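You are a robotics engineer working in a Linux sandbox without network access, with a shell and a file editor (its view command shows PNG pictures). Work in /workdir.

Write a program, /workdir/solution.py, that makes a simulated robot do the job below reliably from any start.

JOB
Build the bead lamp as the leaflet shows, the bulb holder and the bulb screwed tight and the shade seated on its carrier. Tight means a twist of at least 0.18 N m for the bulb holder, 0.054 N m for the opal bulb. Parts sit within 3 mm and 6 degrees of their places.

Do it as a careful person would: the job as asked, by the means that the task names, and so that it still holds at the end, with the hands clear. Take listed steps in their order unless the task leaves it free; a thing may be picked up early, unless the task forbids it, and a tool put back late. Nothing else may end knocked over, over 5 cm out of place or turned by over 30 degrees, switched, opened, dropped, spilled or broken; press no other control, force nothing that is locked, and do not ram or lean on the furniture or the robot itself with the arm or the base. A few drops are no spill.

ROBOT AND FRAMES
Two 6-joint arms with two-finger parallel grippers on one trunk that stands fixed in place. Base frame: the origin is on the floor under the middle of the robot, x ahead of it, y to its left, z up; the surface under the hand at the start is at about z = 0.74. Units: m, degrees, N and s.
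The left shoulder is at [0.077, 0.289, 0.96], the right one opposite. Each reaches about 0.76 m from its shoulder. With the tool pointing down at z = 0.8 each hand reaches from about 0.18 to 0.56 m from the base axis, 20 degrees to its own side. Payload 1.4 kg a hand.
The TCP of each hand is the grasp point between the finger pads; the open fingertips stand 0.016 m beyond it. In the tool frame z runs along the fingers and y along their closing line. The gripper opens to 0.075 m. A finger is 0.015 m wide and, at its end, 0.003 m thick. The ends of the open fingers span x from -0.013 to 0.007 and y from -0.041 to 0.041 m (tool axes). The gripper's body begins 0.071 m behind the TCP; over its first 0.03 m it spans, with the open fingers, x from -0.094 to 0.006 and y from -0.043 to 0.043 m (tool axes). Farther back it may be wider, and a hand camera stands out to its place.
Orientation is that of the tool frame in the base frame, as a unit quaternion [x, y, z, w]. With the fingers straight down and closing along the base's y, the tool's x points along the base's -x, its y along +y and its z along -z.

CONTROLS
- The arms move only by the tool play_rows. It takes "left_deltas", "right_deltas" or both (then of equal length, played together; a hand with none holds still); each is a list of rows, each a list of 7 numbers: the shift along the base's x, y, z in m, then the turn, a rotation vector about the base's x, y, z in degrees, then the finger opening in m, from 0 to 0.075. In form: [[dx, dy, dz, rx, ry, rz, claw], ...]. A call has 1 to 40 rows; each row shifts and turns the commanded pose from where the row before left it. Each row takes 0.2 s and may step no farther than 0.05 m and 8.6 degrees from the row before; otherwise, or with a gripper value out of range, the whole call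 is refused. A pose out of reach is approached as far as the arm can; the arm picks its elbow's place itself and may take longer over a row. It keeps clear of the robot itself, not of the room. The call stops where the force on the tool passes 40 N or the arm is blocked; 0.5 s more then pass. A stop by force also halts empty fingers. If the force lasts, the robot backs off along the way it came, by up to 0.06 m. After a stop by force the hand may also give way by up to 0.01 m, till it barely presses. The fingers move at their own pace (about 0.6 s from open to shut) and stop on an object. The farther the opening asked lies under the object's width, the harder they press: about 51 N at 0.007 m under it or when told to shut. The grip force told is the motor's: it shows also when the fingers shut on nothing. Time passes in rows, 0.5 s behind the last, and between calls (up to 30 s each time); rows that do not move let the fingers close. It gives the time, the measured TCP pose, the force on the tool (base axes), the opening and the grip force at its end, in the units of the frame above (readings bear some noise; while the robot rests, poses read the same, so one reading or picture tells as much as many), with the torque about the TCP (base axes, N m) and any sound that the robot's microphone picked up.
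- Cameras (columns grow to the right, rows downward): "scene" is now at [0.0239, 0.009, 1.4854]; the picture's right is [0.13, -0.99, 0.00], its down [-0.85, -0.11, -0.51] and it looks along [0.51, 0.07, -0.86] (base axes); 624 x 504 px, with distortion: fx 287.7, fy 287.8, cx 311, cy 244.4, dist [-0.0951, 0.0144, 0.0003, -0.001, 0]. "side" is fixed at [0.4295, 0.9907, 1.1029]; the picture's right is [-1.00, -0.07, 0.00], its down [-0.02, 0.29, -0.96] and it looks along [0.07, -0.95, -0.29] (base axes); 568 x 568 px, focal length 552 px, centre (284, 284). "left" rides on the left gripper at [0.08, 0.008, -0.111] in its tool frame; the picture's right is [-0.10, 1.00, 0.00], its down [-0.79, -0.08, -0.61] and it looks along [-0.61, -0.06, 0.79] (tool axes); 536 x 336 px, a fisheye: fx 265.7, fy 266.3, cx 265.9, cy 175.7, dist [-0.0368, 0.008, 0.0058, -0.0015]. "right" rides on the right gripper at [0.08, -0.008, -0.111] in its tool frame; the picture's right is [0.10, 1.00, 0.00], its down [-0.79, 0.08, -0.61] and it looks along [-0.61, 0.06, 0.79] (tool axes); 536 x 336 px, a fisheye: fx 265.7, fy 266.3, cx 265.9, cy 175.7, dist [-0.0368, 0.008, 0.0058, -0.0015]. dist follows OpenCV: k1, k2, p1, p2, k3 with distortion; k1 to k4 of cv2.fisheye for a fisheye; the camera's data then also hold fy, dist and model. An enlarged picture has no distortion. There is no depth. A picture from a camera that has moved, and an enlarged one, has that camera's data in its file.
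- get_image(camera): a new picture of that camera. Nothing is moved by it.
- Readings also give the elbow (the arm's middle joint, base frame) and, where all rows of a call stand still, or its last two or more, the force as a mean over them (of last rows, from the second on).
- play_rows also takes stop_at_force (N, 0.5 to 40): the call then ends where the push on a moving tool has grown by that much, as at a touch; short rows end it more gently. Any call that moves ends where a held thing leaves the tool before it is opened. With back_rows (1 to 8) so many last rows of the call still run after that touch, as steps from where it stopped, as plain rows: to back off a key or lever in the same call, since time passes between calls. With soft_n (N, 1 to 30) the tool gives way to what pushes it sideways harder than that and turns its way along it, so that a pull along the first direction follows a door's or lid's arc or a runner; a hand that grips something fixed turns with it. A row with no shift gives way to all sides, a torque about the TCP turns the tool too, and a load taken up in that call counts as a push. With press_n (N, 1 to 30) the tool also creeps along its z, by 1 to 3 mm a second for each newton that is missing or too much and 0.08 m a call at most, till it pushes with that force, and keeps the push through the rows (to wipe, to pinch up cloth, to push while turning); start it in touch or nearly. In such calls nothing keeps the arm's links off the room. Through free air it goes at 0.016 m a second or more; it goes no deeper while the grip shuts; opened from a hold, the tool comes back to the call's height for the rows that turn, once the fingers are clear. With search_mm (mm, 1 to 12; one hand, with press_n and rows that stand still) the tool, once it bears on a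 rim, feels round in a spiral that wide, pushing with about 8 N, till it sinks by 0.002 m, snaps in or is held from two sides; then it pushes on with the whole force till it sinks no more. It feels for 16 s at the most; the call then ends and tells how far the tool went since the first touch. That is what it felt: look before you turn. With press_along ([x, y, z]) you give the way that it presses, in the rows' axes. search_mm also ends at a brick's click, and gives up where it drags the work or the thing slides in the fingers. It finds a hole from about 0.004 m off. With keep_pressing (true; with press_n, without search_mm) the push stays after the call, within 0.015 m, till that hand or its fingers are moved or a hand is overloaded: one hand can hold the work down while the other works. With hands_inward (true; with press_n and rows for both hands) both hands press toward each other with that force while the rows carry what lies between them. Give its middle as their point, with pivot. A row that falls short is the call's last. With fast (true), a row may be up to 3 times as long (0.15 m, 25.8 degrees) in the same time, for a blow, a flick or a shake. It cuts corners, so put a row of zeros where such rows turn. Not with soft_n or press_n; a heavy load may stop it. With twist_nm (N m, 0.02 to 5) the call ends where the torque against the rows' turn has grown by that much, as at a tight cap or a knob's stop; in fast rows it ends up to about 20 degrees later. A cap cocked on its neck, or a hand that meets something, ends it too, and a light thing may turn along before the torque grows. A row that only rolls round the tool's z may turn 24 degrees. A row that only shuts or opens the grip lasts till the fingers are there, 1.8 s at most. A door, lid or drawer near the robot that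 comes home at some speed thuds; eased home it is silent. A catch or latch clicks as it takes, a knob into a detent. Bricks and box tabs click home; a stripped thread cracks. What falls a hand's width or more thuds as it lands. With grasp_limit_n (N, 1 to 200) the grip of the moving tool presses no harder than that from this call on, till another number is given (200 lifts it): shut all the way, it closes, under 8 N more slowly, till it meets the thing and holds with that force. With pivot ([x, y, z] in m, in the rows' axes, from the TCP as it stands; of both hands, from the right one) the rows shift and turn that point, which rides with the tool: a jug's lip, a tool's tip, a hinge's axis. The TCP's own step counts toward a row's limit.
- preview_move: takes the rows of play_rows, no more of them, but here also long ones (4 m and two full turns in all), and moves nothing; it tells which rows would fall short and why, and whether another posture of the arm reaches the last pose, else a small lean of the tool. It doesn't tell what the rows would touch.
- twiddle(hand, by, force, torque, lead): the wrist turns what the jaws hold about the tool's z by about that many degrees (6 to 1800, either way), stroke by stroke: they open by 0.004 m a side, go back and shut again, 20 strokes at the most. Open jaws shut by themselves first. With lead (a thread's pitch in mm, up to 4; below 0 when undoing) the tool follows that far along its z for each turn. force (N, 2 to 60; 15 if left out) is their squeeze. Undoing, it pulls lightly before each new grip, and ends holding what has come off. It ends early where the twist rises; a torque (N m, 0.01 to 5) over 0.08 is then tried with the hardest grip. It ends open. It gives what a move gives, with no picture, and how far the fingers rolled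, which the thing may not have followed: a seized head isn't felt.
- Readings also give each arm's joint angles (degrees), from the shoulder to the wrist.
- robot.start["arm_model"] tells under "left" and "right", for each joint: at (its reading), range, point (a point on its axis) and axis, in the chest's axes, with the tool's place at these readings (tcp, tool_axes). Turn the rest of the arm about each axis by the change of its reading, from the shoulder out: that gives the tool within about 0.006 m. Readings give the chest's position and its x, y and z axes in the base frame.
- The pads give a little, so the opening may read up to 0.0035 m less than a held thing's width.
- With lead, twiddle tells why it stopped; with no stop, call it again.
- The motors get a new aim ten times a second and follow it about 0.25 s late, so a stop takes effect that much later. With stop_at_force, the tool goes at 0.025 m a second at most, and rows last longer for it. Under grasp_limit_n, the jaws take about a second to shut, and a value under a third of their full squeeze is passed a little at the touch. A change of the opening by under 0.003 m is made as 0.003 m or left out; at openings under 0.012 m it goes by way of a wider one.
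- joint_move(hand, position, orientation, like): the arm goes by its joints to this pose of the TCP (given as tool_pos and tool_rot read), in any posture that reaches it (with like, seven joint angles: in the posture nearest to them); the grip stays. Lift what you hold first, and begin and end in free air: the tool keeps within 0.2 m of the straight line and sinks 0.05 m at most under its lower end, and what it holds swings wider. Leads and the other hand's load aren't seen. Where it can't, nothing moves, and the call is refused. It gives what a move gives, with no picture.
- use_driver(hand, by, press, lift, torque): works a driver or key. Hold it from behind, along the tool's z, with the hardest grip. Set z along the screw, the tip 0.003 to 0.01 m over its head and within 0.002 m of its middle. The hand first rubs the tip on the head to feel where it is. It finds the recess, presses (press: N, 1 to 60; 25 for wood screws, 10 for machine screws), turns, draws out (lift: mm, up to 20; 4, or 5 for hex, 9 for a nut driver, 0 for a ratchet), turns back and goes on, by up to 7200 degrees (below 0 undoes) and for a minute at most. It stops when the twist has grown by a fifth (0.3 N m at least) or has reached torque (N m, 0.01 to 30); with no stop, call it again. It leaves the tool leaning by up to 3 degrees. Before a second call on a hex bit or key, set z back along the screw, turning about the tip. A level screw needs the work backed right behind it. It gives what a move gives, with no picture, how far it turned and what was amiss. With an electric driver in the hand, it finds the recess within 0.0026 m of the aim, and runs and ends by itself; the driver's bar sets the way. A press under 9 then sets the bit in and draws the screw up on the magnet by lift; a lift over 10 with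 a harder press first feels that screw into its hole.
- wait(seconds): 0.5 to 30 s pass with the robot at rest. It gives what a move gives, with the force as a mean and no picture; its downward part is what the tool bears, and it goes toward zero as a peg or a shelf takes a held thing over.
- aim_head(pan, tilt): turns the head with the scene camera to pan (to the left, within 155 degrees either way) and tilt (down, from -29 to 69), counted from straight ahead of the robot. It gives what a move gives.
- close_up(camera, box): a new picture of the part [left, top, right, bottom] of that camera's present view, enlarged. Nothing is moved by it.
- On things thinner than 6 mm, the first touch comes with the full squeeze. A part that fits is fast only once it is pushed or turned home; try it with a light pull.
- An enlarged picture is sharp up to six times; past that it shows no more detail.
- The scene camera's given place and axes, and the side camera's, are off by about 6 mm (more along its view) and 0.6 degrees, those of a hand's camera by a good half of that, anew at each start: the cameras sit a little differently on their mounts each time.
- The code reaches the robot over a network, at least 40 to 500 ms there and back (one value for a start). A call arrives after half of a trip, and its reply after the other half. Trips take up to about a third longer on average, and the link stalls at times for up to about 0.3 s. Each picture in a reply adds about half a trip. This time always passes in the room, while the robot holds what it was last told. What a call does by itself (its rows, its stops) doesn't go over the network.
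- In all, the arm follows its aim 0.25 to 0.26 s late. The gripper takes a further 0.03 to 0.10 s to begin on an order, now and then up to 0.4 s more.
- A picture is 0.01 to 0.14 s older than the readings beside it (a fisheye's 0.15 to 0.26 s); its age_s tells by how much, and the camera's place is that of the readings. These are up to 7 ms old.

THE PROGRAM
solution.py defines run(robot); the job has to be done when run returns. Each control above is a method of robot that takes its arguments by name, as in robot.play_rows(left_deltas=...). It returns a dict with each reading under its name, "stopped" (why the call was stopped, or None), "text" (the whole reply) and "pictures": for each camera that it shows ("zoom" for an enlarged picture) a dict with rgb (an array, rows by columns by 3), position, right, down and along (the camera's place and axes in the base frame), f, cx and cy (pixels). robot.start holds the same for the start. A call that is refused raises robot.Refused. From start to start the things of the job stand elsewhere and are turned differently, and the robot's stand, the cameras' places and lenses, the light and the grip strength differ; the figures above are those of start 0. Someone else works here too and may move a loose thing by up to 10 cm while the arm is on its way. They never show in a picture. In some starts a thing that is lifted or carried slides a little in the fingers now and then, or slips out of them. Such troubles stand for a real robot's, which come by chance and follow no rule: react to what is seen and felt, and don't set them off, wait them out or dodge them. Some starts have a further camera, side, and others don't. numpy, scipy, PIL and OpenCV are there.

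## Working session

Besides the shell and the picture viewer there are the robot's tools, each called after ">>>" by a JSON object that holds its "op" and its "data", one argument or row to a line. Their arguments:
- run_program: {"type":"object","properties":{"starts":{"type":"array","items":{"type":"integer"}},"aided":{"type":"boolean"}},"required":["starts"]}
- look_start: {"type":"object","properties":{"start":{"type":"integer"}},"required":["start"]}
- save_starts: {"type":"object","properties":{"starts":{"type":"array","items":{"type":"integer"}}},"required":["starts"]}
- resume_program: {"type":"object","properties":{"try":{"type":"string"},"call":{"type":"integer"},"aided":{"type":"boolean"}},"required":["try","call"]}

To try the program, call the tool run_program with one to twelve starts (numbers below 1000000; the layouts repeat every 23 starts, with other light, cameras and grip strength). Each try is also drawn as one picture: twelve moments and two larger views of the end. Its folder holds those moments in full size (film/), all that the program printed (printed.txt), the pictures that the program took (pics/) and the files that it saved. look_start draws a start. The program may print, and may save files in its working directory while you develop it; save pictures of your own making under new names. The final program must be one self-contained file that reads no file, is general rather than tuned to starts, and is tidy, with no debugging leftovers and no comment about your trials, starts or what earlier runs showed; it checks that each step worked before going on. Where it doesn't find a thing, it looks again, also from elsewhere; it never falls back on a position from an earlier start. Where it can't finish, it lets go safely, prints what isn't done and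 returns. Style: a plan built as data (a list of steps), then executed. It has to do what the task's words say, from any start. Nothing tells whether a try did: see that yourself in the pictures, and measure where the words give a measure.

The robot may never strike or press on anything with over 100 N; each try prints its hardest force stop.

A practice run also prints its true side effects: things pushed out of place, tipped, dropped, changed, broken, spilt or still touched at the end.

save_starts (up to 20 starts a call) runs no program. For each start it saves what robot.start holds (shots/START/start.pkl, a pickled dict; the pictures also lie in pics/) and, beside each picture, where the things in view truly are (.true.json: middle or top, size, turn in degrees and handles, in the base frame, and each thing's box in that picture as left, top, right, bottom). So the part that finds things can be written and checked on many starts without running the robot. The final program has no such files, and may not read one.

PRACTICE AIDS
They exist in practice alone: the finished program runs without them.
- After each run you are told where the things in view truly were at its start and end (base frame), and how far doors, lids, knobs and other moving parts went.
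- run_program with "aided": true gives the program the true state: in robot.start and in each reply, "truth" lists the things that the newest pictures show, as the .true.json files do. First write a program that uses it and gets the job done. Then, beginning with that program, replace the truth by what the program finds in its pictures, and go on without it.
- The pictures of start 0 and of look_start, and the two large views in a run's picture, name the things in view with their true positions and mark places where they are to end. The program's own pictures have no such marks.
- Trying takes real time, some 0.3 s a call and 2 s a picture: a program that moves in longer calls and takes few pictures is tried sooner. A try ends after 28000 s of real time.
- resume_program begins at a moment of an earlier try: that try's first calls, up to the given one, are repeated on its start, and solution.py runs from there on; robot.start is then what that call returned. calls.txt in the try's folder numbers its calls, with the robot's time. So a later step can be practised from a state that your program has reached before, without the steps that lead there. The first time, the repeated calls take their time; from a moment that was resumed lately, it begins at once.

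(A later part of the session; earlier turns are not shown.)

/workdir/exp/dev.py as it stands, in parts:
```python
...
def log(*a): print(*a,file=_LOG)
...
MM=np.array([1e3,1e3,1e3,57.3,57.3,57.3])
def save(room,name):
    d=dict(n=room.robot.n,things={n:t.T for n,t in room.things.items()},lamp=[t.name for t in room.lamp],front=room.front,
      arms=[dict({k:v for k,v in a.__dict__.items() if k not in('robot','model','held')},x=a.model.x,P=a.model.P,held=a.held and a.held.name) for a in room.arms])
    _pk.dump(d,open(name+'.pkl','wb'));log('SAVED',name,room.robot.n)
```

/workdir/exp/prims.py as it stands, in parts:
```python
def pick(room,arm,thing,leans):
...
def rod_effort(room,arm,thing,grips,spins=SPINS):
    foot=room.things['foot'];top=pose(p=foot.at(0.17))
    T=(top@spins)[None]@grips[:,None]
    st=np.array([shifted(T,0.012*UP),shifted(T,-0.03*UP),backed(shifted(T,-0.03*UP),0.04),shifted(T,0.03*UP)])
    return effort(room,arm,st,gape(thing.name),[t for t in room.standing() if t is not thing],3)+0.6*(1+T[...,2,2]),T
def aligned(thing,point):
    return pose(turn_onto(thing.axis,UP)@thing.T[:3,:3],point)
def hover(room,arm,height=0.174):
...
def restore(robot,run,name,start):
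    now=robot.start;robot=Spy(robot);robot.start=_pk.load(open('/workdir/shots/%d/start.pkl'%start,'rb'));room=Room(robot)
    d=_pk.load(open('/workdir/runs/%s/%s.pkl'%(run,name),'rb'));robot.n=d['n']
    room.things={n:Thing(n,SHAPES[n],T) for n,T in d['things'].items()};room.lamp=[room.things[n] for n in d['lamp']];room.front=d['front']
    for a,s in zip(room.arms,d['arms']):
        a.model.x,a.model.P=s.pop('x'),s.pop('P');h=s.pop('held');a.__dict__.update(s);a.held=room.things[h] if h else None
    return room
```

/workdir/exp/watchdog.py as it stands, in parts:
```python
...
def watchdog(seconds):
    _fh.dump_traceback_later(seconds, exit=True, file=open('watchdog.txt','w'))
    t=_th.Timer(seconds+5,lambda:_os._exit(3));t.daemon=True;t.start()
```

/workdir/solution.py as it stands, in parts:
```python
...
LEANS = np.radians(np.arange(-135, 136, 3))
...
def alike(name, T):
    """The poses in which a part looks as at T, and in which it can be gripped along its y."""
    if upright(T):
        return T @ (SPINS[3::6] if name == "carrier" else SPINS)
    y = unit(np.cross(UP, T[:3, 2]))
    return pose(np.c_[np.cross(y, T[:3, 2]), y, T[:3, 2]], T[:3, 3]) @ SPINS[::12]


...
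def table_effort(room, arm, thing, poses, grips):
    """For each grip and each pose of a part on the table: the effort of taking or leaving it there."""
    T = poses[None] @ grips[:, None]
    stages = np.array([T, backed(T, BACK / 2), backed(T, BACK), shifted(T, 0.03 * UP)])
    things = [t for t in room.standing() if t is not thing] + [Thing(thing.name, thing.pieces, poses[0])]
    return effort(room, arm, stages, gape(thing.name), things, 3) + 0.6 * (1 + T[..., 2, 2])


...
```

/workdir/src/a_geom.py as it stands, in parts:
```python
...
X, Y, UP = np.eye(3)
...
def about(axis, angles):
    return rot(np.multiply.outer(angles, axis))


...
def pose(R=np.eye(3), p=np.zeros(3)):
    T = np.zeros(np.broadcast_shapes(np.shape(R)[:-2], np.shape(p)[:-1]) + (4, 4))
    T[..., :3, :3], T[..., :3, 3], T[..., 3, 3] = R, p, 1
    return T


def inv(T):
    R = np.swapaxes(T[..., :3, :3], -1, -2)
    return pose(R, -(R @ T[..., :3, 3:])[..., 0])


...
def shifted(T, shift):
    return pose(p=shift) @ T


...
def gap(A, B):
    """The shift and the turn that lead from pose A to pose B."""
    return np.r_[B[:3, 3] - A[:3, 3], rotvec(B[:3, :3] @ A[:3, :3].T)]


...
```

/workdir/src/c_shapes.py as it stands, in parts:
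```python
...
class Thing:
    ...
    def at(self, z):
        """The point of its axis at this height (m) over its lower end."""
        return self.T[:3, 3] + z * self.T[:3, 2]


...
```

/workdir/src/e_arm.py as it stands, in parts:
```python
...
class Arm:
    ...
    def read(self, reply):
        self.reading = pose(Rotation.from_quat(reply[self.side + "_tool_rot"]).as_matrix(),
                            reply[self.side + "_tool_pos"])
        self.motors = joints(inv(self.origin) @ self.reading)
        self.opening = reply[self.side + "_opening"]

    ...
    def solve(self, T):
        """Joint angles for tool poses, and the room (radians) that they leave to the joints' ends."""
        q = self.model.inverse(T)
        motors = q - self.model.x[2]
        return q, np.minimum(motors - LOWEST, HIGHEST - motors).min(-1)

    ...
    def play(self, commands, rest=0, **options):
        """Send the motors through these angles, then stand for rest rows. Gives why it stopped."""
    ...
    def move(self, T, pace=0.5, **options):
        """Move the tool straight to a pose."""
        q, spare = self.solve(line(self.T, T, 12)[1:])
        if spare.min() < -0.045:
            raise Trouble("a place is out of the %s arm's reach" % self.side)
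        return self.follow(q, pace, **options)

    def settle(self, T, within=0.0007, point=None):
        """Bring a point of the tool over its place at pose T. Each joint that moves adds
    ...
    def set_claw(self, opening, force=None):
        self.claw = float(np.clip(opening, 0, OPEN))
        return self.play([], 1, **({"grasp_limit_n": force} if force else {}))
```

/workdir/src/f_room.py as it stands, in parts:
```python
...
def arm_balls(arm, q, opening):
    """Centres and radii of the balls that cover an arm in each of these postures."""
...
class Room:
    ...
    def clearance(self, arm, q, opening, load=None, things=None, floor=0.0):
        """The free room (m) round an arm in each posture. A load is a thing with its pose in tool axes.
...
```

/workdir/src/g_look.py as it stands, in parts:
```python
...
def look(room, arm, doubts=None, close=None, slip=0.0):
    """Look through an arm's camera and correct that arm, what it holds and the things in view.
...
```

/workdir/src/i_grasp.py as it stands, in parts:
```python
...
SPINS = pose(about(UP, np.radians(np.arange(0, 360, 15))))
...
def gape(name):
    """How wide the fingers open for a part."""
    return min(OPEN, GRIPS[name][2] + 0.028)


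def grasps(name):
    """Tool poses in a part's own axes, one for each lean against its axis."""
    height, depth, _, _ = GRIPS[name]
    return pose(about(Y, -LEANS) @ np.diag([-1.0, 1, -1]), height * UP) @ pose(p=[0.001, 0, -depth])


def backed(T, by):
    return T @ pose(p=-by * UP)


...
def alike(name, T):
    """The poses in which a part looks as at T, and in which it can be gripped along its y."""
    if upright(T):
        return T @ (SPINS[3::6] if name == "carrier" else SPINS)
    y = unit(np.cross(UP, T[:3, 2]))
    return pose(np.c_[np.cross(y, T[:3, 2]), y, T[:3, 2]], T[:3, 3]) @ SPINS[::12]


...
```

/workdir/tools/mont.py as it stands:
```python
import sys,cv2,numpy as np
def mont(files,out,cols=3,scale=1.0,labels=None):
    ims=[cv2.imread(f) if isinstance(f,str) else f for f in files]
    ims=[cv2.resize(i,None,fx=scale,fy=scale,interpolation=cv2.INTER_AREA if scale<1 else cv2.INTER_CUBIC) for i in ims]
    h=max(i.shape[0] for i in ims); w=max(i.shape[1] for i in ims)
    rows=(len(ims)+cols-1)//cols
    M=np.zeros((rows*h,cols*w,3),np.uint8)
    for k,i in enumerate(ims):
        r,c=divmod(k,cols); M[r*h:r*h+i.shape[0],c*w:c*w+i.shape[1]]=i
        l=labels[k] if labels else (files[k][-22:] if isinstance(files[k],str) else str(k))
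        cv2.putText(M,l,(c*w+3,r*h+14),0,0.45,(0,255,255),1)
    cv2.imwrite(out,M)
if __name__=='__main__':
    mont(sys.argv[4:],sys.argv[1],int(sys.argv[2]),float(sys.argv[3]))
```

```bash
cd /workdir && cat exp/dev.py exp/prims.py exp/e1.py exp/e3.py exp/watchdog.py tools/common.py tools/mk.sh tools/build.py
```

```text
import pickle as _pk, time as _time
NAMES={'weighted lamp foot':'foot','blue lamp bead':'blue','cream lamp bead':'cream','red lamp bead':'red','green lamp bead':'green','brass shade carrier':'carrier','coiled rope shade':'shade','bulb holder':'holder','opal bulb':'bulb','drilled bulb block':'block'}
np.set_printoptions(precision=2,suppress=True,linewidth=170)
_LOG=open('log.txt','w',buffering=1)
def log(*a): print(*a,file=_LOG)
def draw_view(v,things,scale=1):
    im=cv2.resize(v.rgb[:,:,::-1].copy(),None,fx=scale,fy=scale,interpolation=cv2.INTER_CUBIC)
    for t in things:
        for p in outline(v,t,things)[1]: cv2.circle(im,tuple(int(x) for x in ((p+.5)*scale*16-8)),14,(0,255,0),-1,cv2.LINE_AA,4)
    return im
class Spy:
    """logs every call"""
    def __init__(s,robot,verbose=False):
        s._r=robot;s.start=robot.start;s.Refused=robot.Refused;s.n=0;s.truth={};s.last=robot.start;s.verbose=verbose;s.note(robot.start)
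    def note(s,r):
        for t in r.get('truth') or []:
            if t['name'] in NAMES: s.truth[NAMES[t['name']]]=t
    def __getattr__(s,name):
        f=getattr(s._r,name)
        def g(**k):
            r=f(**k);s.n+=1;s.note(r)
            if 't' in r: s.last=r
            if name not in('get_image','close_up'):
                side='left' if 'left_deltas' in k or k.get('hand')=='left' else 'right'
                opts={a:b for a,b in k.items() if 'deltas' not in a}
                extra=[l for l in r['text'].split('\n') if l and not l.startswith(('t:','left_','right_','chest','head pan','left joints','right joints'))]
                log('  #%d t=%.1f %s %s rows=%d'%(s.n,r.get('t',0),name,side[0],len(k.get(side+'_deltas',[]))),opts or '',r.get(side+'_tool_pos'),'F',r.get(side+'_force'),'M',r.get(side+'_moment'),'open',r.get(side+'_opening'),r.get(side+'_gripper_force'),r['stopped'] or '',' | '.join(extra)[:400])
            return r
        return g
_look=look
_count=[0]
def look(room,arm,*a,**k):
    T0=arm.T;t0=_time.process_time();room.last=None
    old={n:t.centre for n,t in room.things.items()}
    r=_look(room,arm,*a,**k);_count[0]+=1;g=gap(T0,arm.T)
    log('look%d'%_count[0],arm.side,{n:round(s,2) for n,s in r.items()},'hand',g[:3]*1e3,np.degrees(g[3:]),'moved',{n:(1e3*(t.centre-old[n])).round(1).tolist() for n,t in room.things.items() if np.linalg.norm(t.centre-old[n])>0.001},'cpu %.1f'%(_time.process_time()-t0))
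    if room.last:
        ims=[draw_view(v,room.last[1]) for v in room.last[0]];h=max(i.shape[0] for i in ims)
        cv2.imwrite('look%03d.jpg'%_count[0],np.hstack([np.pad(i,((0,h-i.shape[0]),(0,0),(0,0))) for i in ims]))
    return r
def truth_things(room,spy):
    HH=dict(foot=85,blue=19,cream=16.5,red=14.5,green=12,carrier=8,shade=66,holder=21,bulb=35,block=11)
    for n,t in spy.truth.items():
        R=rot(UP*np.radians(t['yaw']))@rot([0,np.radians(t['tilt']),0])
        room.things[n]=Thing(n,SHAPES[n],pose(R,np.array(t['centre'])-R[:,2]*HH[n]/1000))

SERVO=[]
_play=Arm.play
def _play2(self,*a,**k):
    r=_play(self,*a,**k);l=self.robot.last
    SERVO.append((self.robot.n,self.side,self.command.copy(),self.motors.copy(),l.get(self.side+'_mean force') or l[self.side+'_force'],l[self.side+'_moment'],self.bias.copy(),self.sense.copy(),self.push.copy(),r))
    if len(SERVO)%10==0: _pk.dump(SERVO,open('servo.pkl','wb'))
    return r
Arm.play=_play2
MM=np.array([1e3,1e3,1e3,57.3,57.3,57.3])
def save(room,name):
    d=dict(n=room.robot.n,things={n:t.T for n,t in room.things.items()},lamp=[t.name for t in room.lamp],front=room.front,
      arms=[dict({k:v for k,v in a.__dict__.items() if k not in('robot','model','held')},x=a.model.x,P=a.model.P,held=a.held and a.held.name) for a in room.arms])
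    _pk.dump(d,open(name+'.pkl','wb'));log('SAVED',name,room.robot.n)
def pick(room,arm,thing,leans):
    G=grasps(thing.name);P=alike(thing.name,thing.T)
    c=table_effort(room,arm,thing,P,G)+leans[:,None]
    i,j=np.unravel_index(c.argmin(),c.shape);log('pick',thing.name,arm.side,'lean',np.degrees(LEANS[i]),'cost',c[i,j])
    if not np.isfinite(c[i,j]): raise Trouble('no grasp')
    rel=inv(thing.T)@P[j]@G[i]
    arm.claw=OPEN
    room.travel(arm,arm.solve(backed(thing.T@rel,BACK))[0])
    look(room,arm,{thing.name:0.004})
    arm.claw=gape(thing.name);arm.move(backed(thing.T@rel,0.03),rest=2)
    look(room,arm,{thing.name:0.002})
    T=thing.T@rel
    arm.move(T,0.3);log('miss',gap(arm.T,T)*MM);arm.settle(T,0.0012);log('miss',gap(arm.T,T)*MM)
    arm.set_claw(0,GRIPS[thing.name][3]);
    arm.held=thing;arm.grip=inv(arm.T)@thing.T
    T=arm.T
    if thing.name=='foot': arm.move(T,push=9*UP,free=False);log('loaded',gap(T,arm.T)*MM)
    arm.move(shifted(T,0.03*UP),0.4,rest=2);log('lifted',gap(T,arm.T)*MM)
    look(room,arm,slip=0.004,close=apply(thing.T,thing.dots)*2-thing.centre if thing.name!='foot' else None)
def rod_effort(room,arm,thing,grips,spins=SPINS):
    foot=room.things['foot'];top=pose(p=foot.at(0.17))
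    T=(top@spins)[None]@grips[:,None]
    st=np.array([shifted(T,0.012*UP),shifted(T,-0.03*UP),backed(shifted(T,-0.03*UP),0.04),shifted(T,0.03*UP)])
    return effort(room,arm,st,gape(thing.name),[t for t in room.standing() if t is not thing],3)+0.6*(1+T[...,2,2]),T
def aligned(thing,point):
    return pose(turn_onto(thing.axis,UP)@thing.T[:3,:3],point)
def hover(room,arm,height=0.174):
    thing=arm.held;foot=room.things['foot']
    c,T=rod_effort(room,arm,thing,inv(arm.grip)[None]);j=c[0].argmin();log('place cost',c[0,j])
    room.travel(arm,arm.solve(shifted(T[0,j],0.03*UP))[0]);arm.play([],1)
    close=lambda:np.vstack([apply(thing.T,thing.dots),foot.at(0.08)])
    sh=look(room,arm,{'foot':0.006},slip=0.003,close=close())
    if sh.get('foot',0)<0.5: raise Trouble('no foot')
    arm.move(aligned(thing,foot.at(height+0.006))@inv(arm.grip),0.3,rest=2)
    look(room,arm,{'foot':0.001},slip=0.001,close=close())
    goal=aligned(thing,foot.at(height));log('align',gap(thing.T,goal)*MM)
    arm.move(goal@inv(arm.grip),0.15,rest=2);log('align',gap(thing.T,goal)*MM)
    arm.settle(goal@inv(arm.grip),0.0006,thing.at(0));log('align',gap(thing.T,goal)*MM)
def thread(room,arm,seat):
    thing=arm.held;foot=room.things['foot']
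    close=lambda:np.vstack([apply(thing.T,thing.dots),foot.at(0.08)])
    hover(room,arm)
    for k in range(5):
        goal=aligned(thing,foot.at(0.158))
        arm.move(goal@inv(arm.grip),0.08,free=False,rest=2);g=gap(thing.T,goal);log('entered',g*MM)
        look(room,arm,{'foot':0.001},slip=0.002,close=close());g=gap(thing.T,goal);log('entered',g*MM)
        if g[2]>-0.007: break
        goal=aligned(thing,foot.at(0.174));arm.move(goal@inv(arm.grip),0.3);arm.settle(goal@inv(arm.grip),0.0006,thing.at(0));log('align',gap(thing.T,goal)*MM)
    else: raise Trouble('not in')
    hs=np.arange(0.16,seat,-0.002);Ts=np.array([aligned(thing,foot.at(h))@inv(arm.grip) for h in hs])
    q,spare=arm.solve(Ts);free=room.clearance(arm,q,gape(thing.name),things=[foot]);ok=np.cumprod((free>0)&(spare>0)).sum()
    h=hs[max(ok-1,0)];log('down to',h,'seat',seat)
    goal=aligned(thing,foot.at(h));arm.move(goal@inv(arm.grip),0.25,free=False);log('down',gap(thing.T,goal)*MM)
    arm.held=None;arm.set_claw(gape(thing.name));thing.T=aligned(thing,foot.at(seat));room.lamp.append(thing)
    arm.move(backed(arm.T,0.04),rest=2)
    look(room,arm,{'foot':0.002})
def begin(robot):
    robot=Spy(robot);room=Room(robot)
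    for a in room.arms: log('mount',find_mount(room,a))
    for a in room.arms: a.follow(np.linspace(a.q,np.r_[a.q[0],READY[1:]],8)[1:]);room.park(a)
    robot.aim_head(pan=5,tilt=60);robot.get_image(camera='scene')
    truth_things(room,robot);room.lamp=[room.things['foot']]
    return room
def move_foot(room,R,site):
    foot=room.things['foot'];site=np.array(site+[TABLE]);G=grasps('foot')
    pick(room,R,foot,table_effort(room,R,foot,alike('foot',pose(p=site)),G).min(1))
    P=alike('foot',pose(p=site));c=table_effort(room,R,foot,P,inv(R.grip)[None])[0];goal=P[c.argmin()]
    room.travel(R,R.solve(shifted(goal@inv(R.grip),0.03*UP))[0],0.5,True);R.play([],1)
    look(room,R,slip=0.003)
    T=aligned(foot,site)@inv(R.grip)
    R.move(shifted(T,0.004*UP),0.2);log('over',gap(T,R.T)*MM)
    R.bias*=0;R.move(T,0.2,push=[0,0,0],free=False);log('down',gap(T,R.T)*MM)
    R.held=None;R.set_claw(0.04);log('open',gap(T,R.T)*MM);foot.T=aligned(foot,foot.T[:3,3]*[1,1,0]+TABLE*UP)
    R.move(backed(R.T,0.03),rest=2);look(room,R,{'foot':0.006});room.park(R);save(room,'foot')

def restore(robot,run,name,start):
    now=robot.start;robot=Spy(robot);robot.start=_pk.load(open('/workdir/shots/%d/start.pkl'%start,'rb'));room=Room(robot)
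    d=_pk.load(open('/workdir/runs/%s/%s.pkl'%(run,name),'rb'));robot.n=d['n']
    room.things={n:Thing(n,SHAPES[n],T) for n,T in d['things'].items()};room.lamp=[room.things[n] for n in d['lamp']];room.front=d['front']
    for a,s in zip(room.arms,d['arms']):
        a.model.x,a.model.P=s.pop('x'),s.pop('P');h=s.pop('held');a.__dict__.update(s);a.held=room.things[h] if h else None
    return room
def run(robot):
    watchdog(600)
    room=begin(robot);R,L=room.arms
    try:
        move_foot(room,R,[0.335,-0.11])
        seat=0.022
        for n,H in(('blue',.038),('cream',.033),('red',.029),('green',.024),('carrier',.015)):
            t=room.things[n]
            pick(room,L,t,rod_effort(room,L,t,grasps(n))[0].min(1));thread(room,L,seat);seat+=H;save(room,n)
        room.park(L);save(room,'stack')
    except Trouble as e: print('Trouble',e)
    room.robot.get_image(camera='scene')
def run(robot):
    watchdog(200)
    robot=Spy(robot);room=Room(robot)
    for a in room.arms: a.follow(np.linspace(a.q,np.r_[a.q[0],READY[1:]],8)[1:]);room.park(a)
    robot.aim_head(pan=5,tilt=60)
    v=scene_view(robot)
    cv2.imwrite('mosaic.png',v.rgb[:,:,::-1])
    _pk.dump((dict(position=v.T[:3,3],right=v.T[:3,0],down=v.T[:3,1],along=v.T[:3,2],f=v.f,cx=v.centre[0]+.5,cy=v.centre[1]+.5),robot.truth),open('mosaic.pkl','wb'))
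import os as _os, threading as _th, faulthandler as _fh, sys as _sys
def watchdog(seconds):
    _fh.dump_traceback_later(seconds, exit=True, file=open('watchdog.txt','w'))
    t=_th.Timer(seconds+5,lambda:_os._exit(3));t.daemon=True;t.start()
import sys;sys.path.insert(0,'/workdir/src');sys.path.insert(0,'/workdir/tools')
import json,glob,pickle,os
from b_view import *
from mont import mont
np.set_printoptions(precision=4,suppress=True,linewidth=170)
def loadpic(path):
    path=path.replace('.png','').replace('.json','')
    d=json.load(open(path+'.json'));d['rgb']=cv2.imread(path+'.png')[:,:,::-1];return d
def truth(s):
    T={}
    for f in glob.glob(f'/workdir/shots/{s}/pics/*.true.json'):
        for t in json.load(open(f))['things']: T[t['name']]=t
    return T
def startof(s): return pickle.load(open(f'/workdir/shots/{s}/start.pkl','rb'))
def lastrun(k=1): return sorted(glob.glob('/workdir/runs/*'))[-k]
def plot(series,w=900,h=200,grid=1.0):
    im=np.full((h,w,3),255,np.uint8);al=np.concatenate(series);lo,hi=al.min()-.1*grid,al.max()+.1*grid
    Y=lambda v:h-1-(np.asarray(v)-lo)/(hi-lo)*(h-1)
    for g in np.arange(np.ceil(lo/grid),hi/grid): cv2.line(im,(0,int(Y(g*grid))),(w,int(Y(g*grid))),(215,215,215))
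    for i in range(0,len(series[0]),10): cv2.line(im,(int(i*(w-1)/len(series[0])),0),(int(i*(w-1)/len(series[0])),h),(215,215,215))
    for s,c in zip(series,((0,0,0),(0,0,255),(255,0,0),(0,150,0))):
        p=np.c_[np.arange(len(s))*(w-1)/len(s),Y(s)]
        cv2.polylines(im,[(p*16).astype(np.int32)],False,c,1,cv2.LINE_AA,4)
        for x in p: cv2.circle(im,(int(x[0]),int(x[1])),2,c,-1)
    return im
cd /workdir; python3 tools/build.py src/[a-i]_*.py exp/watchdog.py exp/dev.py "$@" && python3 -c "import solution" && wc -l solution.py
import sys,re
parts=sys.argv[1:]
out=[]
for p in parts:
    t=open(p).read()
    t=re.sub(r'^from [a-z]_\w+ import \*\n','',t,flags=re.M)
    out.append(t.strip('\n'))
open('/workdir/solution.py','w').write('\n\n\n'.join(out)+'\n')
```

View /workdir/runs/011_start23/mosaic.png

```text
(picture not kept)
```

```bash
cd /workdir && ls runs/ runs/010_start6 | head -100; tail -30 runs/010_start6/log.txt | cut -c1-260
```

```text
runs/:
003_start5
004_start5
005_start18
005_start21
005_start5
006_start6
007_start6
007_start9
008_start6
008_start9
009_start6
010_start10
010_start6
011_start23
011_start24
011_start25
011_start26
011_start27
011_start28
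011_start29
011_start30
011_start31
011_start32
011_start33
011_start34

runs/010_start6:
blue.pkl
calls.txt
cream.pkl
film
film.png
foot.pkl
green.pkl
log.txt
look001.jpg
look002.jpg
look003.jpg
look004.jpg
look005.jpg
look006.jpg
look007.jpg
look008.jpg
look009.jpg
look010.jpg
look011.jpg
look012.jpg
look013.jpg
look014.jpg
look015.jpg
look016.jpg
look017.jpg
look018.jpg
look019.jpg
look020.jpg
look021.jpg
look022.jpg
look023.jpg
look024.jpg
look025.jpg
look026.jpg
look027.jpg
look028.jpg
look029.jpg
look030.jpg
look031.jpg
look032.jpg
look033.jpg
look034.jpg
pics
printed.txt
red.pkl
servo.pkl
solution.py
watchdog.txt
  #122 t=214.8 play_rows l rows=1  [0.3394, -0.0982, 0.9616] F [0.3, 0.6, 1.6] M [0.04, 0.01, -0.01] open 0.0386 20.7  
look30 left {'shade': 0.92, 'foot': 0.82, 'block': 1.0, 'cream': 0.86, 'green': 0.77, 'bulb': 0.28, 'blue': 0.5, 'red': 0.56} hand [ 0.41  0.48 -0.27] [0.01 0.12 0.02] moved {'foot': [1.5, -0.7, -0.1], 'blue': [1.5, -0.7, -0.1], 'cream': [1.5, -0.7, -0.1], 're
  #125 t=218.6 play_rows l rows=6  [0.3388, -0.1018, 0.9385] F [1.3, -0.5, 2.3] M [0.02, 0.0, -0.02] open 0.0386 20.6  
look31 left {'holder': 0.08, 'shade': 0.98, 'foot': 0.88, 'block': 0.97, 'cream': 0.73, 'green': 0.74, 'red': 0.55, 'bulb': 0.2, 'blue': 0.64} hand [ 0.18 -0.09  0.21] [-0.03 -0.04 -0.03] moved {} cpu 0.5
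align [-0.64 -0.03 -6.6   0.16  0.27 -0.  ]
  #128 t=221.3 play_rows l rows=4  [0.3385, -0.1022, 0.9317] F [0.5, -0.1, 0.8] M [0.1, -0.04, -0.01] open 0.0386 20.9  
align [-0.24  0.13  0.31 -0.16 -0.1  -0.03]
align [-0.24  0.13  0.31 -0.16 -0.1  -0.03]
  #129 t=224.7 play_rows l rows=13  [0.338, -0.1023, 0.9266] F [5.8, -5.2, 5.2] M [-0.01, 0.02, -0.04] open 0.0386 20.9  
entered [  0.26   0.3  -10.79   0.53   0.18  -0.17]
look32 left {'holder': 0.25, 'shade': 0.96, 'foot': 0.89, 'block': 0.95, 'cream': 0.76, 'green': 0.74, 'red': 0.59, 'bulb': 0.24, 'blue': 0.57} hand [0.15 0.06 0.03] [ 0.05 -0.1  -0.04] moved {} cpu 0.7
entered [  0.32  -0.01 -10.98   0.15  -0.32  -0.09]
  #132 t=227.2 play_rows l rows=2  [0.3373, -0.1, 0.9281] F [-2.7, 3.8, -3.2] M [-0.04, 0.01, -0.03] open 0.0386 21.4  
  #133 t=228.4 play_rows l rows=2  [0.3393, -0.1036, 0.9375] F [-0.7, 3.0, -1.1] M [-0.04, 0.02, -0.03] open 0.0386 21.6  
  #134 t=229.6 play_rows l rows=2  [0.3378, -0.1005, 0.9322] F [-0.1, 0.5, 1.3] M [-0.05, 0.04, 0.0] open 0.0386 20.8  
  #135 t=230.9 play_rows l rows=2  [0.3385, -0.1015, 0.931] F [-0.1, 0.1, 0.5] M [0.01, 0.1, 0.03] open 0.0386 20.9  
  #136 t=232.1 play_rows l rows=2  [0.3385, -0.1016, 0.9309] F [-1.3, 2.8, -0.1] M [-0.04, 0.09, 0.0] open 0.0386 20.9  
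align [ 0.45 -0.53  0.95 -0.67 -0.17  0.67]
  #137 t=235.7 play_rows l rows=14  [0.337, -0.1013, 0.9122] F [3.1, -5.0, 2.0] M [0.11, 0.04, 0.05] open 0.0386 21.4  
entered [ 1.72 -1.56  3.68 -0.98 -0.41  0.34]
look33 left {'holder': 0.05, 'shade': 0.98, 'foot': 0.84, 'block': 1.0, 'cream': 0.74, 'green': 0.73, 'red': 0.59, 'bulb': 0.27, 'blue': 0.36} hand [ 0.17  0.07 -0.31] [ 0.07 -0.06 -0.03] moved {} cpu 0.5
entered [ 1.5  -1.68  3.96 -1.06 -0.14  0.37]
down to 0.12199999999999997 seat 0.122
  #140 t=239.2 play_rows l rows=8  [0.3391, -0.1002, 0.8814] F [-1.0, 0.3, 4.1] M [-0.07, -0.12, 0.05] open 0.0386 20.9  
down [ 1.38 -1.8  -1.31 -0.82 -0.04  0.05]
  #141 t=240.3 play_rows l rows=1  [0.3396, -0.1016, 0.8811] F [-1.0, -0.1, 3.2] M [0.12, -0.04, -0.01] open 0.0676 0.0  
  #142 t=242.2 play_rows l rows=6  [0.3311, -0.0884, 0.91] F [0.0, -0.6, -1.9] M [-0.02, -0.08, 0.05] open 0.0676 0.0  
look34 left {'holder': 0.0, 'shade': 1.0, 'foot': 0.92, 'block': 0.98, 'cream': 0.92, 'green': 0.69, 'red': 0.81, 'bulb': 0.24, 'blue': 0.5} hand [-0.31  0.06  0.48] [-0.03  0.08  0.02] moved {} cpu 0.3
SAVED green 143
pick carrier left lean -135.0 cost inf
```

```bash
cd /workdir && rm -f view/a.png && python3 tools/mont.py view/a.png 2 1 runs/010_start6/look030.jpg runs/010_start6/look031.jpg runs/010_start6/look032.jpg runs/010_start6/look033.jpg && grep -E "entered|align|down" runs/010_start6/log.txt runs/010_start10/log.txt | cut -c1-120
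```

```text
runs/010_start6/log.txt:down [ 2.75  0.89  1.62  0.11 -0.35 -0.29]
runs/010_start6/log.txt:align [ 0.59  1.1  -2.78 -0.8  -0.4   0.  ]
runs/010_start6/log.txt:align [ 0.29  0.11  1.35 -0.32  0.    0.02]
runs/010_start6/log.txt:align [ 0.29  0.11  1.35 -0.32  0.    0.02]
runs/010_start6/log.txt:entered [-0.19  0.47 -2.51  0.1   0.01 -0.07]
runs/010_start6/log.txt:entered [-0.27  0.51 -2.93  0.26  0.16 -0.07]
runs/010_start6/log.txt:down to 0.07999999999999993 seat 0.022
runs/010_start6/log.txt:down [ 0.78 -0.4  -4.98  0.27 -0.03 -0.21]
runs/010_start6/log.txt:align [-0.26 -0.92 -1.94 -0.19  0.23  0.  ]
runs/010_start6/log.txt:align [-1.56  0.08  0.43  0.17  0.16 -0.04]
runs/010_start6/log.txt:align [-0.22 -0.08  0.95  0.32 -0.63 -1.19]
runs/010_start6/log.txt:entered [-0.28 -0.5  -3.77  0.18 -0.08 -0.31]
runs/010_start6/log.txt:entered [-0.41 -0.6  -4.3   0.69  0.46 -0.38]
runs/010_start6/log.txt:down to 0.07799999999999993 seat 0.06
runs/010_start6/log.txt:down [ 1.15 -1.77 -5.11 -0.02 -0.13 -0.32]
runs/010_start6/log.txt:align [-0.12  0.48 -6.15  0.2   0.34  0.  ]
runs/010_start6/log.txt:align [ 1.53  0.7   3.81 -0.44 -0.56  0.22]
runs/010_start6/log.txt:align [ 0.23 -0.21  1.83 -0.7   0.06 -0.71]
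runs/010_start6/log.txt:entered [ 1.24 -0.07 -5.65  0.4   0.33  0.17]
runs/010_start6/log.txt:entered [ 1.02 -0.51 -5.3   1.16  0.63  0.2 ]
runs/010_start6/log.txt:down to 0.09399999999999994 seat 0.093
runs/010_start6/log.txt:down [ 0.9  -1.31 -4.98  0.17 -0.11 -0.43]
runs/010_start6/log.txt:align [-0.64 -0.03 -6.6   0.16  0.27 -0.  ]
runs/010_start6/log.txt:align [-0.24  0.13  0.31 -0.16 -0.1  -0.03]
runs/010_start6/log.txt:align [-0.24  0.13  0.31 -0.16 -0.1  -0.03]
runs/010_start6/log.txt:entered [  0.26   0.3  -10.79   0.53   0.18  -0.17]
runs/010_start6/log.txt:entered [  0.32  -0.01 -10.98   0.15  -0.32  -0.09]
runs/010_start6/log.txt:align [ 0.45 -0.53  0.95 -0.67 -0.17  0.67]
runs/010_start6/log.txt:entered [ 1.72 -1.56  3.68 -0.98 -0.41  0.34]
runs/010_start6/log.txt:entered [ 1.5  -1.68  3.96 -1.06 -0.14  0.37]
runs/010_start6/log.txt:down to 0.12199999999999997 seat 0.122
runs/010_start6/log.txt:down [ 1.38 -1.8  -1.31 -0.82 -0.04  0.05]
runs/010_start10/log.txt:down [-3.57 -1.61 -1.1  -0.86  0.75  0.15]
runs/010_start10/log.txt:align [ 0.27 -2.93  0.39 -1.03 -0.74  0.  ]
runs/010_start10/log.txt:align [ 0.73 -0.38  0.23  0.08 -0.12  0.  ]
runs/010_start10/log.txt:align [ 0.02 -0.46  0.48  0.13  0.44  1.69]
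runs/010_start10/log.txt:entered [-0.19  0.45 -6.23  0.43  0.45  0.01]
runs/010_start10/log.txt:entered [ 0.15  0.69 -7.08  0.23  0.63  0.08]
runs/010_start10/log.txt:align [ 0.25 -0.29  0.36  0.25  0.02 -0.1 ]
runs/010_start10/log.txt:entered [-1.06  0.32 -4.9   0.41  0.   -0.18]
runs/010_start10/log.txt:entered [-1.38  0.2  -5.02  0.46  0.16 -0.35]
runs/010_start10/log.txt:down to 0.08199999999999993 seat 0.022
runs/010_start10/log.txt:down [-0.85  0.74 -5.33  0.4   0.03 -0.46]
runs/010_start10/log.txt:align [-1.29 -1.63 -9.36  0.8   0.53 -0.  ]
runs/010_start10/log.txt:align [ 0.36 -0.15  2.12 -0.18 -0.39 -0.08]
runs/010_start10/log.txt:align [ 0.16  0.13  1.66 -0.23  0.03  1.18]
runs/010_start10/log.txt:entered [ 0.4  -0.07 -2.36 -0.12  0.15  0.67]
runs/010_start10/log.txt:entered [ 0.9  -0.59 -2.96 -0.59  0.2   0.76]
runs/010_start10/log.txt:down to 0.07599999999999993 seat 0.06
runs/010_start10/log.txt:down [ 1.29 -1.73 -5.05 -0.53 -0.28  0.04]
runs/010_start10/log.txt:align [ 1.27  1.17 -4.54 -0.34 -0.47  0.  ]
runs/010_start10/log.txt:align [ 0.11  0.24 -1.21 -0.28  0.19 -0.06]
runs/010_start10/log.txt:align [ 0.11  0.24 -1.21 -0.28  0.19 -0.06]
runs/010_start10/log.txt:entered [ 0.23  0.09 -0.68  0.07  0.1   0.21]
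runs/010_start10/log.txt:entered [ 0.03  0.28 -0.75  0.24  0.18  0.15]
runs/010_start10/log.txt:down to 0.09399999999999994 seat 0.093
runs/010_start10/log.txt:down [ 0.07 -0.21 -3.97  0.34 -0.01 -0.13]
runs/010_start10/log.txt:align [ 0.83 -0.19 -4.81 -0.56 -0.33 -0.  ]
runs/010_start10/log.txt:align [-0.26 -0.29  2.81 -0.36 -0.37  0.08]
runs/010_start10/log.txt:align [-0.47 -0.05  0.03  0.39 -0.5  -0.73]
runs/010_start10/log.txt:entered [ 1.04 -1.8  -4.36 -0.05 -0.11 -0.37]
runs/010_start10/log.txt:entered [ 1.14 -2.44 -4.64 -0.29 -0.62 -0.43]
runs/010_start10/log.txt:down to 0.12199999999999997 seat 0.122
runs/010_start10/log.txt:down [ 1.42 -3.41 -3.99 -0.37 -0.38 -0.3 ]
```

View /workdir/view/a.png

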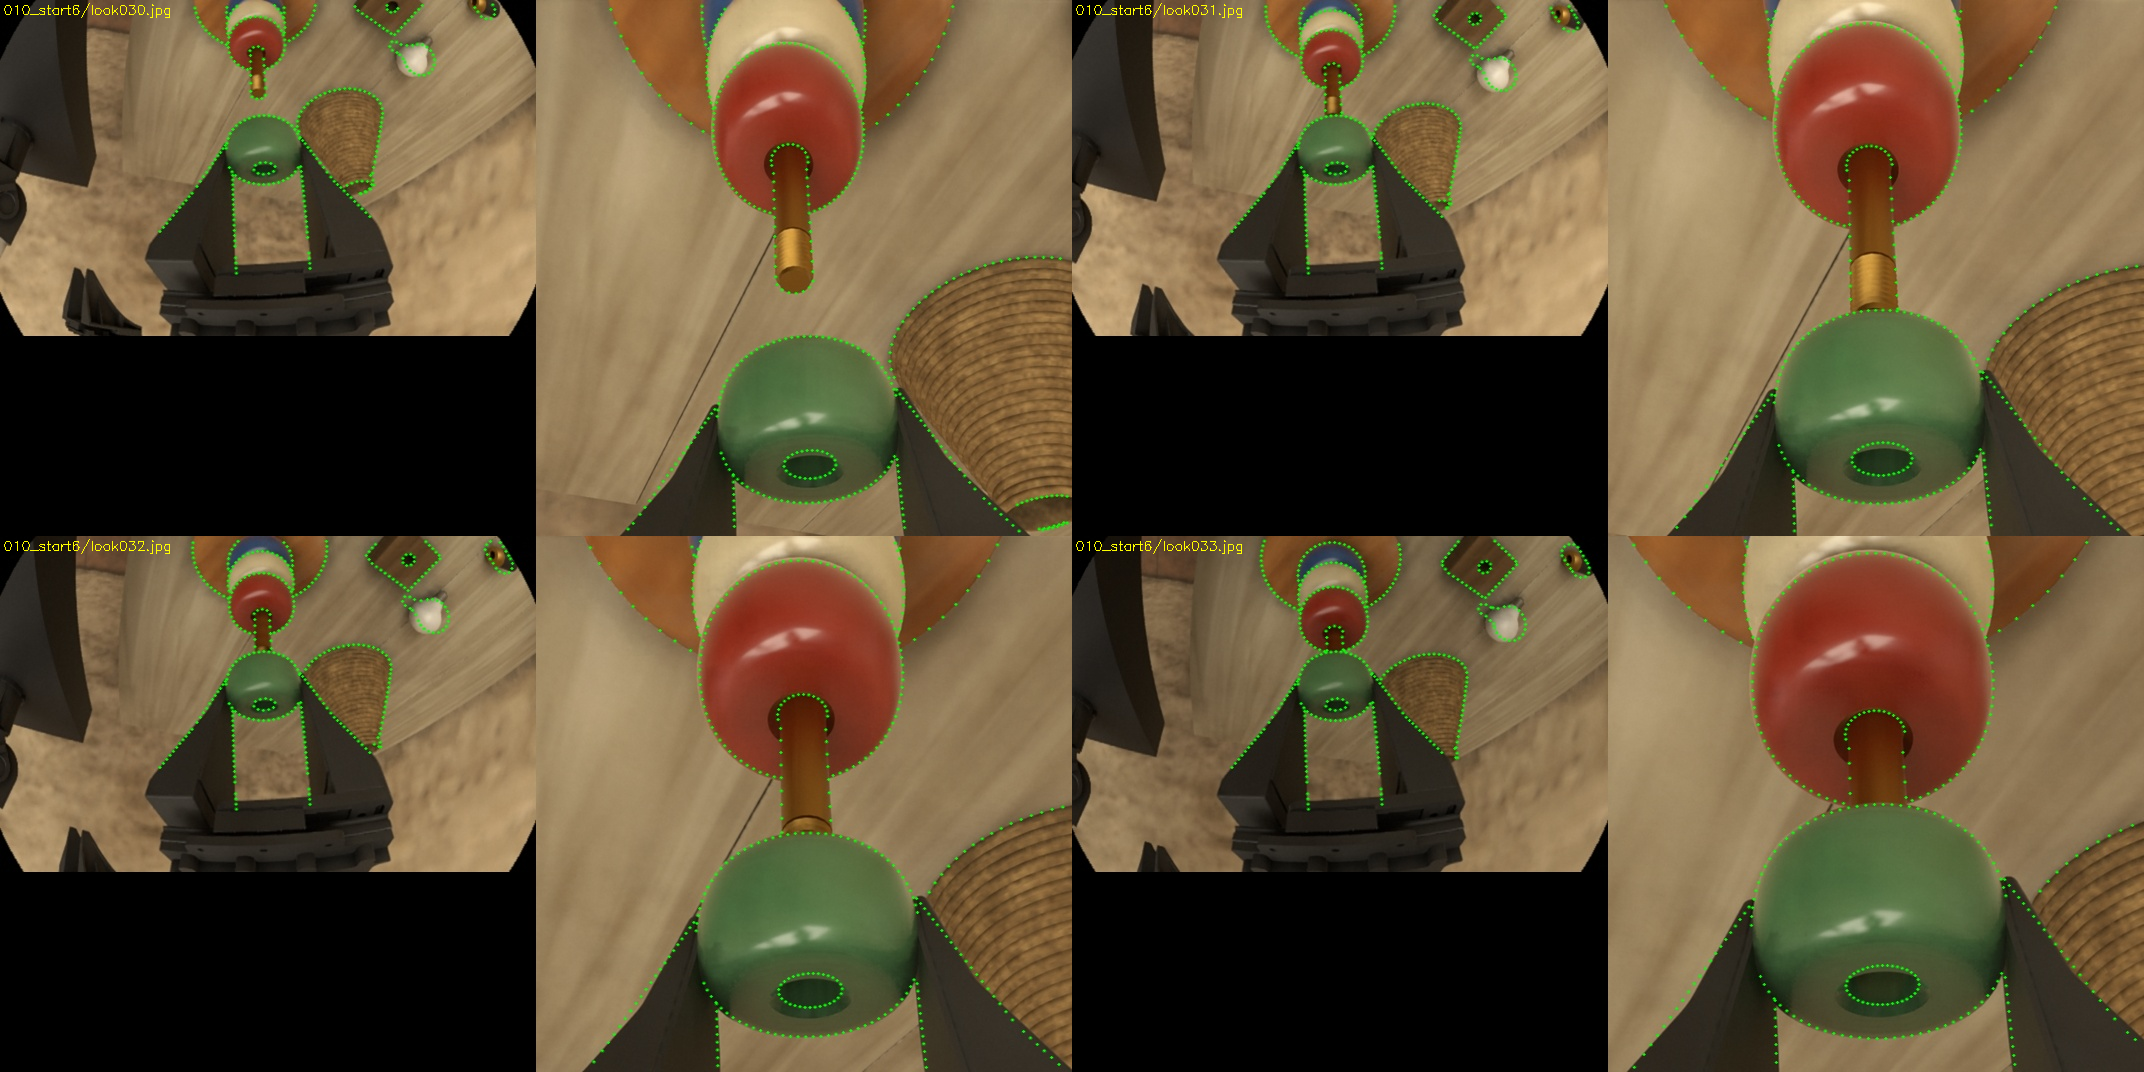

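```bash
cd /workdir && python3 - <<'E'
import re
s=open('exp/prims.py').read()
s=s.replace("def rod_effort(room,arm,thing,grips,spins=SPINS):","def rod_effort(room,arm,thing,grips,spins=SPINS):\n    dep=dict(carrier=0.022,holder=0.009).get(thing.name,0.03)")
s=s.replace("shifted(T,-0.03*UP),backed(shifted(T,-0.03*UP),0.04)","shifted(T,-dep*UP),backed(shifted(T,-dep*UP),0.04)")
s=s.replace("arm.move(T,0.3);log('miss'","arm.move(T,0.3,free=False);log('miss'").replace("arm.move(shifted(T,0.03*UP),0.4,rest=2)","arm.move(shifted(T,0.04*UP),0.4,rest=2)")
open('exp/prims.py','w').write(s)
E
cat > exp/e4.py <<'E'
def which(robot):
    return 6 if abs(robot.start['pictures']['left']['position'][0]-P6[0])<0.004 else 10
def run(robot):
    watchdog(400)
    room=restore(robot,'010_start6','green',6);R,L=room.arms;robot=room.robot
    try:
        t=room.things['carrier'];foot=room.things['foot'];arm=L
        pick(room,L,t,rod_effort(room,L,t,grasps('carrier'))[0].min(1));save(room,'cpick')
        hover(room,L);save(room,'chover')
        goal=aligned(t,foot.at(0.172)+[0.002,0.0015,0]);arm.settle(goal@inv(arm.grip),0.0006,t.at(0));log('align',gap(t.T,goal)*MM)
        arm.play([],3,press_n=4,search_mm=6,press_along=[0,0,-1]);log(robot.last['text']);arm.command=arm.motors
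        close=lambda:np.vstack([t.at(0)+0.05*np.eye(3),t.at(0)-0.05*np.eye(3),foot.at(0.1)])
        log('after',gap(t.T,aligned(t,foot.at(0.146)))*MM)
        look(room,arm,{'foot':0.002},slip=0.002,close=close());log('after',gap(t.T,aligned(t,foot.at(0.146)))*MM)
        arm.held=None;arm.set_claw(0.05);t.T=aligned(t,foot.at(0.146));room.lamp.append(t)
        arm.move(backed(arm.T,0.04),rest=2);look(room,arm,{'foot':0.002},close=close());save(room,'carrier')
    except Trouble as e: print('Trouble',e)
    room.robot.get_image(camera='scene')
E
sh tools/mk.sh exp/prims.py exp/e4.py
```

```text
1260 solution.py
```

>>> {"op": "resume_program", "data": {
  "try": "010_start6",
  "call": 143,
  "aided": true
}}

```text
start 6: the program ran to its end; ended at 243 s after 1 calls; force stops 0; side effects: none; picture: runs/012_start6/film.png
truly, at the start (base frame, m): weighted lamp foot middle [0.45, 0.12, 0.825], turned -90.0 degrees; blue lamp bead middle [0.288, 0.27, 0.759], turned 71.0 degrees; cream lamp bead middle [0.404, 0.233, 0.756], turned -7.0 degrees; red lamp bead middle [0.564, 0.26, 0.754], turned -97.0 degrees; green lamp bead middle [0.327, 0.068, 0.752], turned -104.0 degrees; brass shade carrier middle [0.4, 0.512, 0.748], turned -142.0 degrees; coiled rope shade middle [0.562, -0.247, 0.806], turned 131.0 degrees; bulb holder middle [0.582, 0.069, 0.753], turned -178.0 degrees; opal bulb middle [0.556, -0.062, 0.757], turned 22.0 degrees; drilled bulb block middle [0.47, -0.03, 0.751], turned -90.0 degrees
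truly, at the end (base frame, m): weighted lamp foot middle [0.334, -0.108, 0.825], turned -106.0 degrees; blue lamp bead middle [0.334, -0.109, 0.781], turned 73.0 degrees; cream lamp bead middle [0.334, -0.108, 0.816], turned -57.0 degrees; red lamp bead middle [0.334, -0.108, 0.847], turned -150.0 degrees; green lamp bead middle [0.334, -0.108, 0.874], turned -120.0 degrees; brass shade carrier middle [0.4, 0.512, 0.748], turned -142.0 degrees; coiled rope shade middle [0.562, -0.247, 0.806], turned 131.0 degrees; bulb holder middle [0.582, 0.069, 0.753], turned -178.0 degrees; opal bulb middle [0.556, -0.062, 0.757], turned 22.0 degrees; drilled bulb block middle [0.47, -0.03, 0.751], turned -90.0 degrees
Trouble no grasp
```

```bash
cd /workdir && ls runs | tail -3 && cat runs/012_start6/log.txt | cut -c1-200 && cat > tools/off.py <<'E'
# offline helper: a Room from a checkpoint, without a robot
import sys;sys.path.insert(0,'/workdir');sys.path.insert(0,'/workdir/tools')
import os;os.chdir('/tmp')
from solution import *
import solution as S
class Fake:
    Refused=Exception
    def __init__(s,start): s.start=S._pk.load(open('/workdir/shots/%d/start.pkl'%start,'rb'))
E
cat > /tmp/t1.py <<'E'
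import sys;sys.path.insert(0,'/workdir/tools')
from off import *
room=restore(Fake(6),'010_start6','green',6);R,L=room.arms
t=room.things['carrier']
c=table_effort(room,L,t,alike('carrier',t.T),grasps('carrier'));d=rod_effort(room,L,t,grasps('carrier'))[0]
for i in range(len(LEANS)):
    if np.isfinite(c[i].min()) or np.isfinite(d[i].min()): print(round(np.degrees(LEANS[i])),c[i],d[i].min())
E
python3 /tmp/t1.py
```

```text
011_start33
011_start34
012_start6
pick carrier left lean -135.0 cost inf
-75 [inf inf inf inf] 2.372089527975488
-72 [inf inf inf inf] 2.0560681151864224
-69 [inf inf inf inf] 1.875558983309054
-66 [inf inf inf inf] 1.7415675079477175
-63 [inf inf inf inf] 1.6461262587260896
-60 [inf inf inf inf] 1.5678186135788033
-57 [inf inf inf inf] 1.4939394804057096
-54 [inf inf inf inf] 1.424163556303043
-51 [inf inf inf inf] 1.3582615831327995
-48 [inf inf inf inf] 1.2137855207360562
-45 [inf inf inf inf] 1.1626778147803218
-42 [inf inf inf inf] 1.1283377674187778
-39 [inf inf inf inf] 1.1163205341493774
-36 [inf inf inf inf] 1.1097713897891912
-33 [inf inf inf inf] 1.1135546427540868
-30 [inf inf inf inf] 1.0902302488609033
-27 [inf inf inf inf] 1.0788820042057174
-24 [inf inf inf inf] 1.1122495011474605
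-21 [inf inf inf inf] 1.2037007237078494
-18 [inf inf inf inf] 1.4933121824170388
18 [inf inf inf inf] 0.481834778481386
21 [inf inf inf inf] 0.38918814063492435
24 [inf inf inf inf] 0.3668095089273146
27 [inf inf inf inf] 0.3620115236321914
30 [inf inf inf inf] 0.3648276878703097
33 [inf inf inf inf] 0.3746295023981537
36 [inf inf inf inf] 0.3864250996120889
39 [inf inf inf inf] 0.3997008526671004
42 [inf inf inf inf] 0.4183641703240931
45 [inf inf inf inf] 0.4387275747129291
48 [inf inf inf inf] 0.4599060790793894
51 [inf inf inf inf] 0.4826765016915225
54 [inf inf inf inf] 0.5111890235784244
57 [inf inf inf inf] 0.5370833592274511
60 [inf inf inf inf] 0.5655433100852487
63 [inf inf inf inf] 0.6005250465111308
66 [inf inf inf inf] 0.6360753033568494
69 [inf inf inf inf] 0.6721210170998261
72 [inf inf inf inf] 0.7098595330657407
75 [inf inf inf inf] 0.749351668889417
78 [inf inf inf inf] 0.7885106236202905
81 [inf inf inf inf] 0.8266999576018672
84 [inf inf inf inf] 0.9006354255812018
87 [inf inf inf inf] 1.1356935794784306
90 [inf inf inf inf] 1.312813307848137
```

```bash
cd /workdir && cat > /tmp/t1.py <<'E'
import sys;sys.path.insert(0,'/workdir/tools')
from off import *
room=restore(Fake(6),'010_start6','green',6);R,L=room.arms
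t=room.things['carrier'];print(t.T)
T=alike('carrier',t.T)@grasps('carrier')[53]
q,sp=L.solve(T);print(np.degrees(q),sp)
c,r=arm_balls(L,q,gape('carrier'));print((c[...,2]-r).min(1))
for n,o in room.things.items(): print(n,room.clearance(L,q,gape('carrier'),things=[o],floor=0.012)*1e3)
E
python3 /tmp/t1.py
```

```text
[[-0.79  0.61  0.    0.4 ]
 [-0.61 -0.79  0.    0.51]
 [ 0.    0.    1.    0.74]
 [ 0.    0.    0.    1.  ]]
[[  34.28   55.52  -12.35   64.27  -17.21  134.21]
 [  34.22   39.38   19.17   13.95  -15.09   39.36]
 [  27.42   40.57   16.57   19.6    20.12  -52.46]
 [  28.2    57.35  -15.47   69.23   14.17 -146.9 ]] [-0.29  0.99  0.95 -0.63]
[0.74 0.74 0.74 0.74]
foot [13.12 13.12 13.12 13.12]
blue [13.12 13.12 13.12 13.12]
cream [13.12 13.12 13.12 13.12]
red [13.12 13.12 13.12 13.12]
green [13.12 13.12 13.12 13.12]
carrier [7.34 7.34 7.34 7.34]
shade [13.12 13.12 13.12 13.12]
holder [13.12 13.12 13.12 13.12]
bulb [13.12 13.12 13.12 13.12]
block [13.12 13.12 13.12 13.12]
```

```bash
cd /workdir && python3 - <<'E'
s=open('src/i_grasp.py').read()
s=s.replace("""    return pose(about(Y, -LEANS) @ np.diag([-1.0, 1, -1]), height * UP) @ pose(p=[0.001, 0, -depth])""",
"""    poses = pose(about(Y, -LEANS) @ np.diag([-1.0, 1, -1]), height * UP) @ pose(p=[0.001, 0, -depth])
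    return SPINS[3] @ poses if name == "carrier" else poses""")
s=s.replace('SPINS[3::6] if name == "carrier" else SPINS','SPINS[::6] if name == "carrier" else SPINS')
open('src/i_grasp.py','w').write(s)
E
sh tools/mk.sh exp/prims.py exp/e4.py
```

```text
1261 solution.py
```

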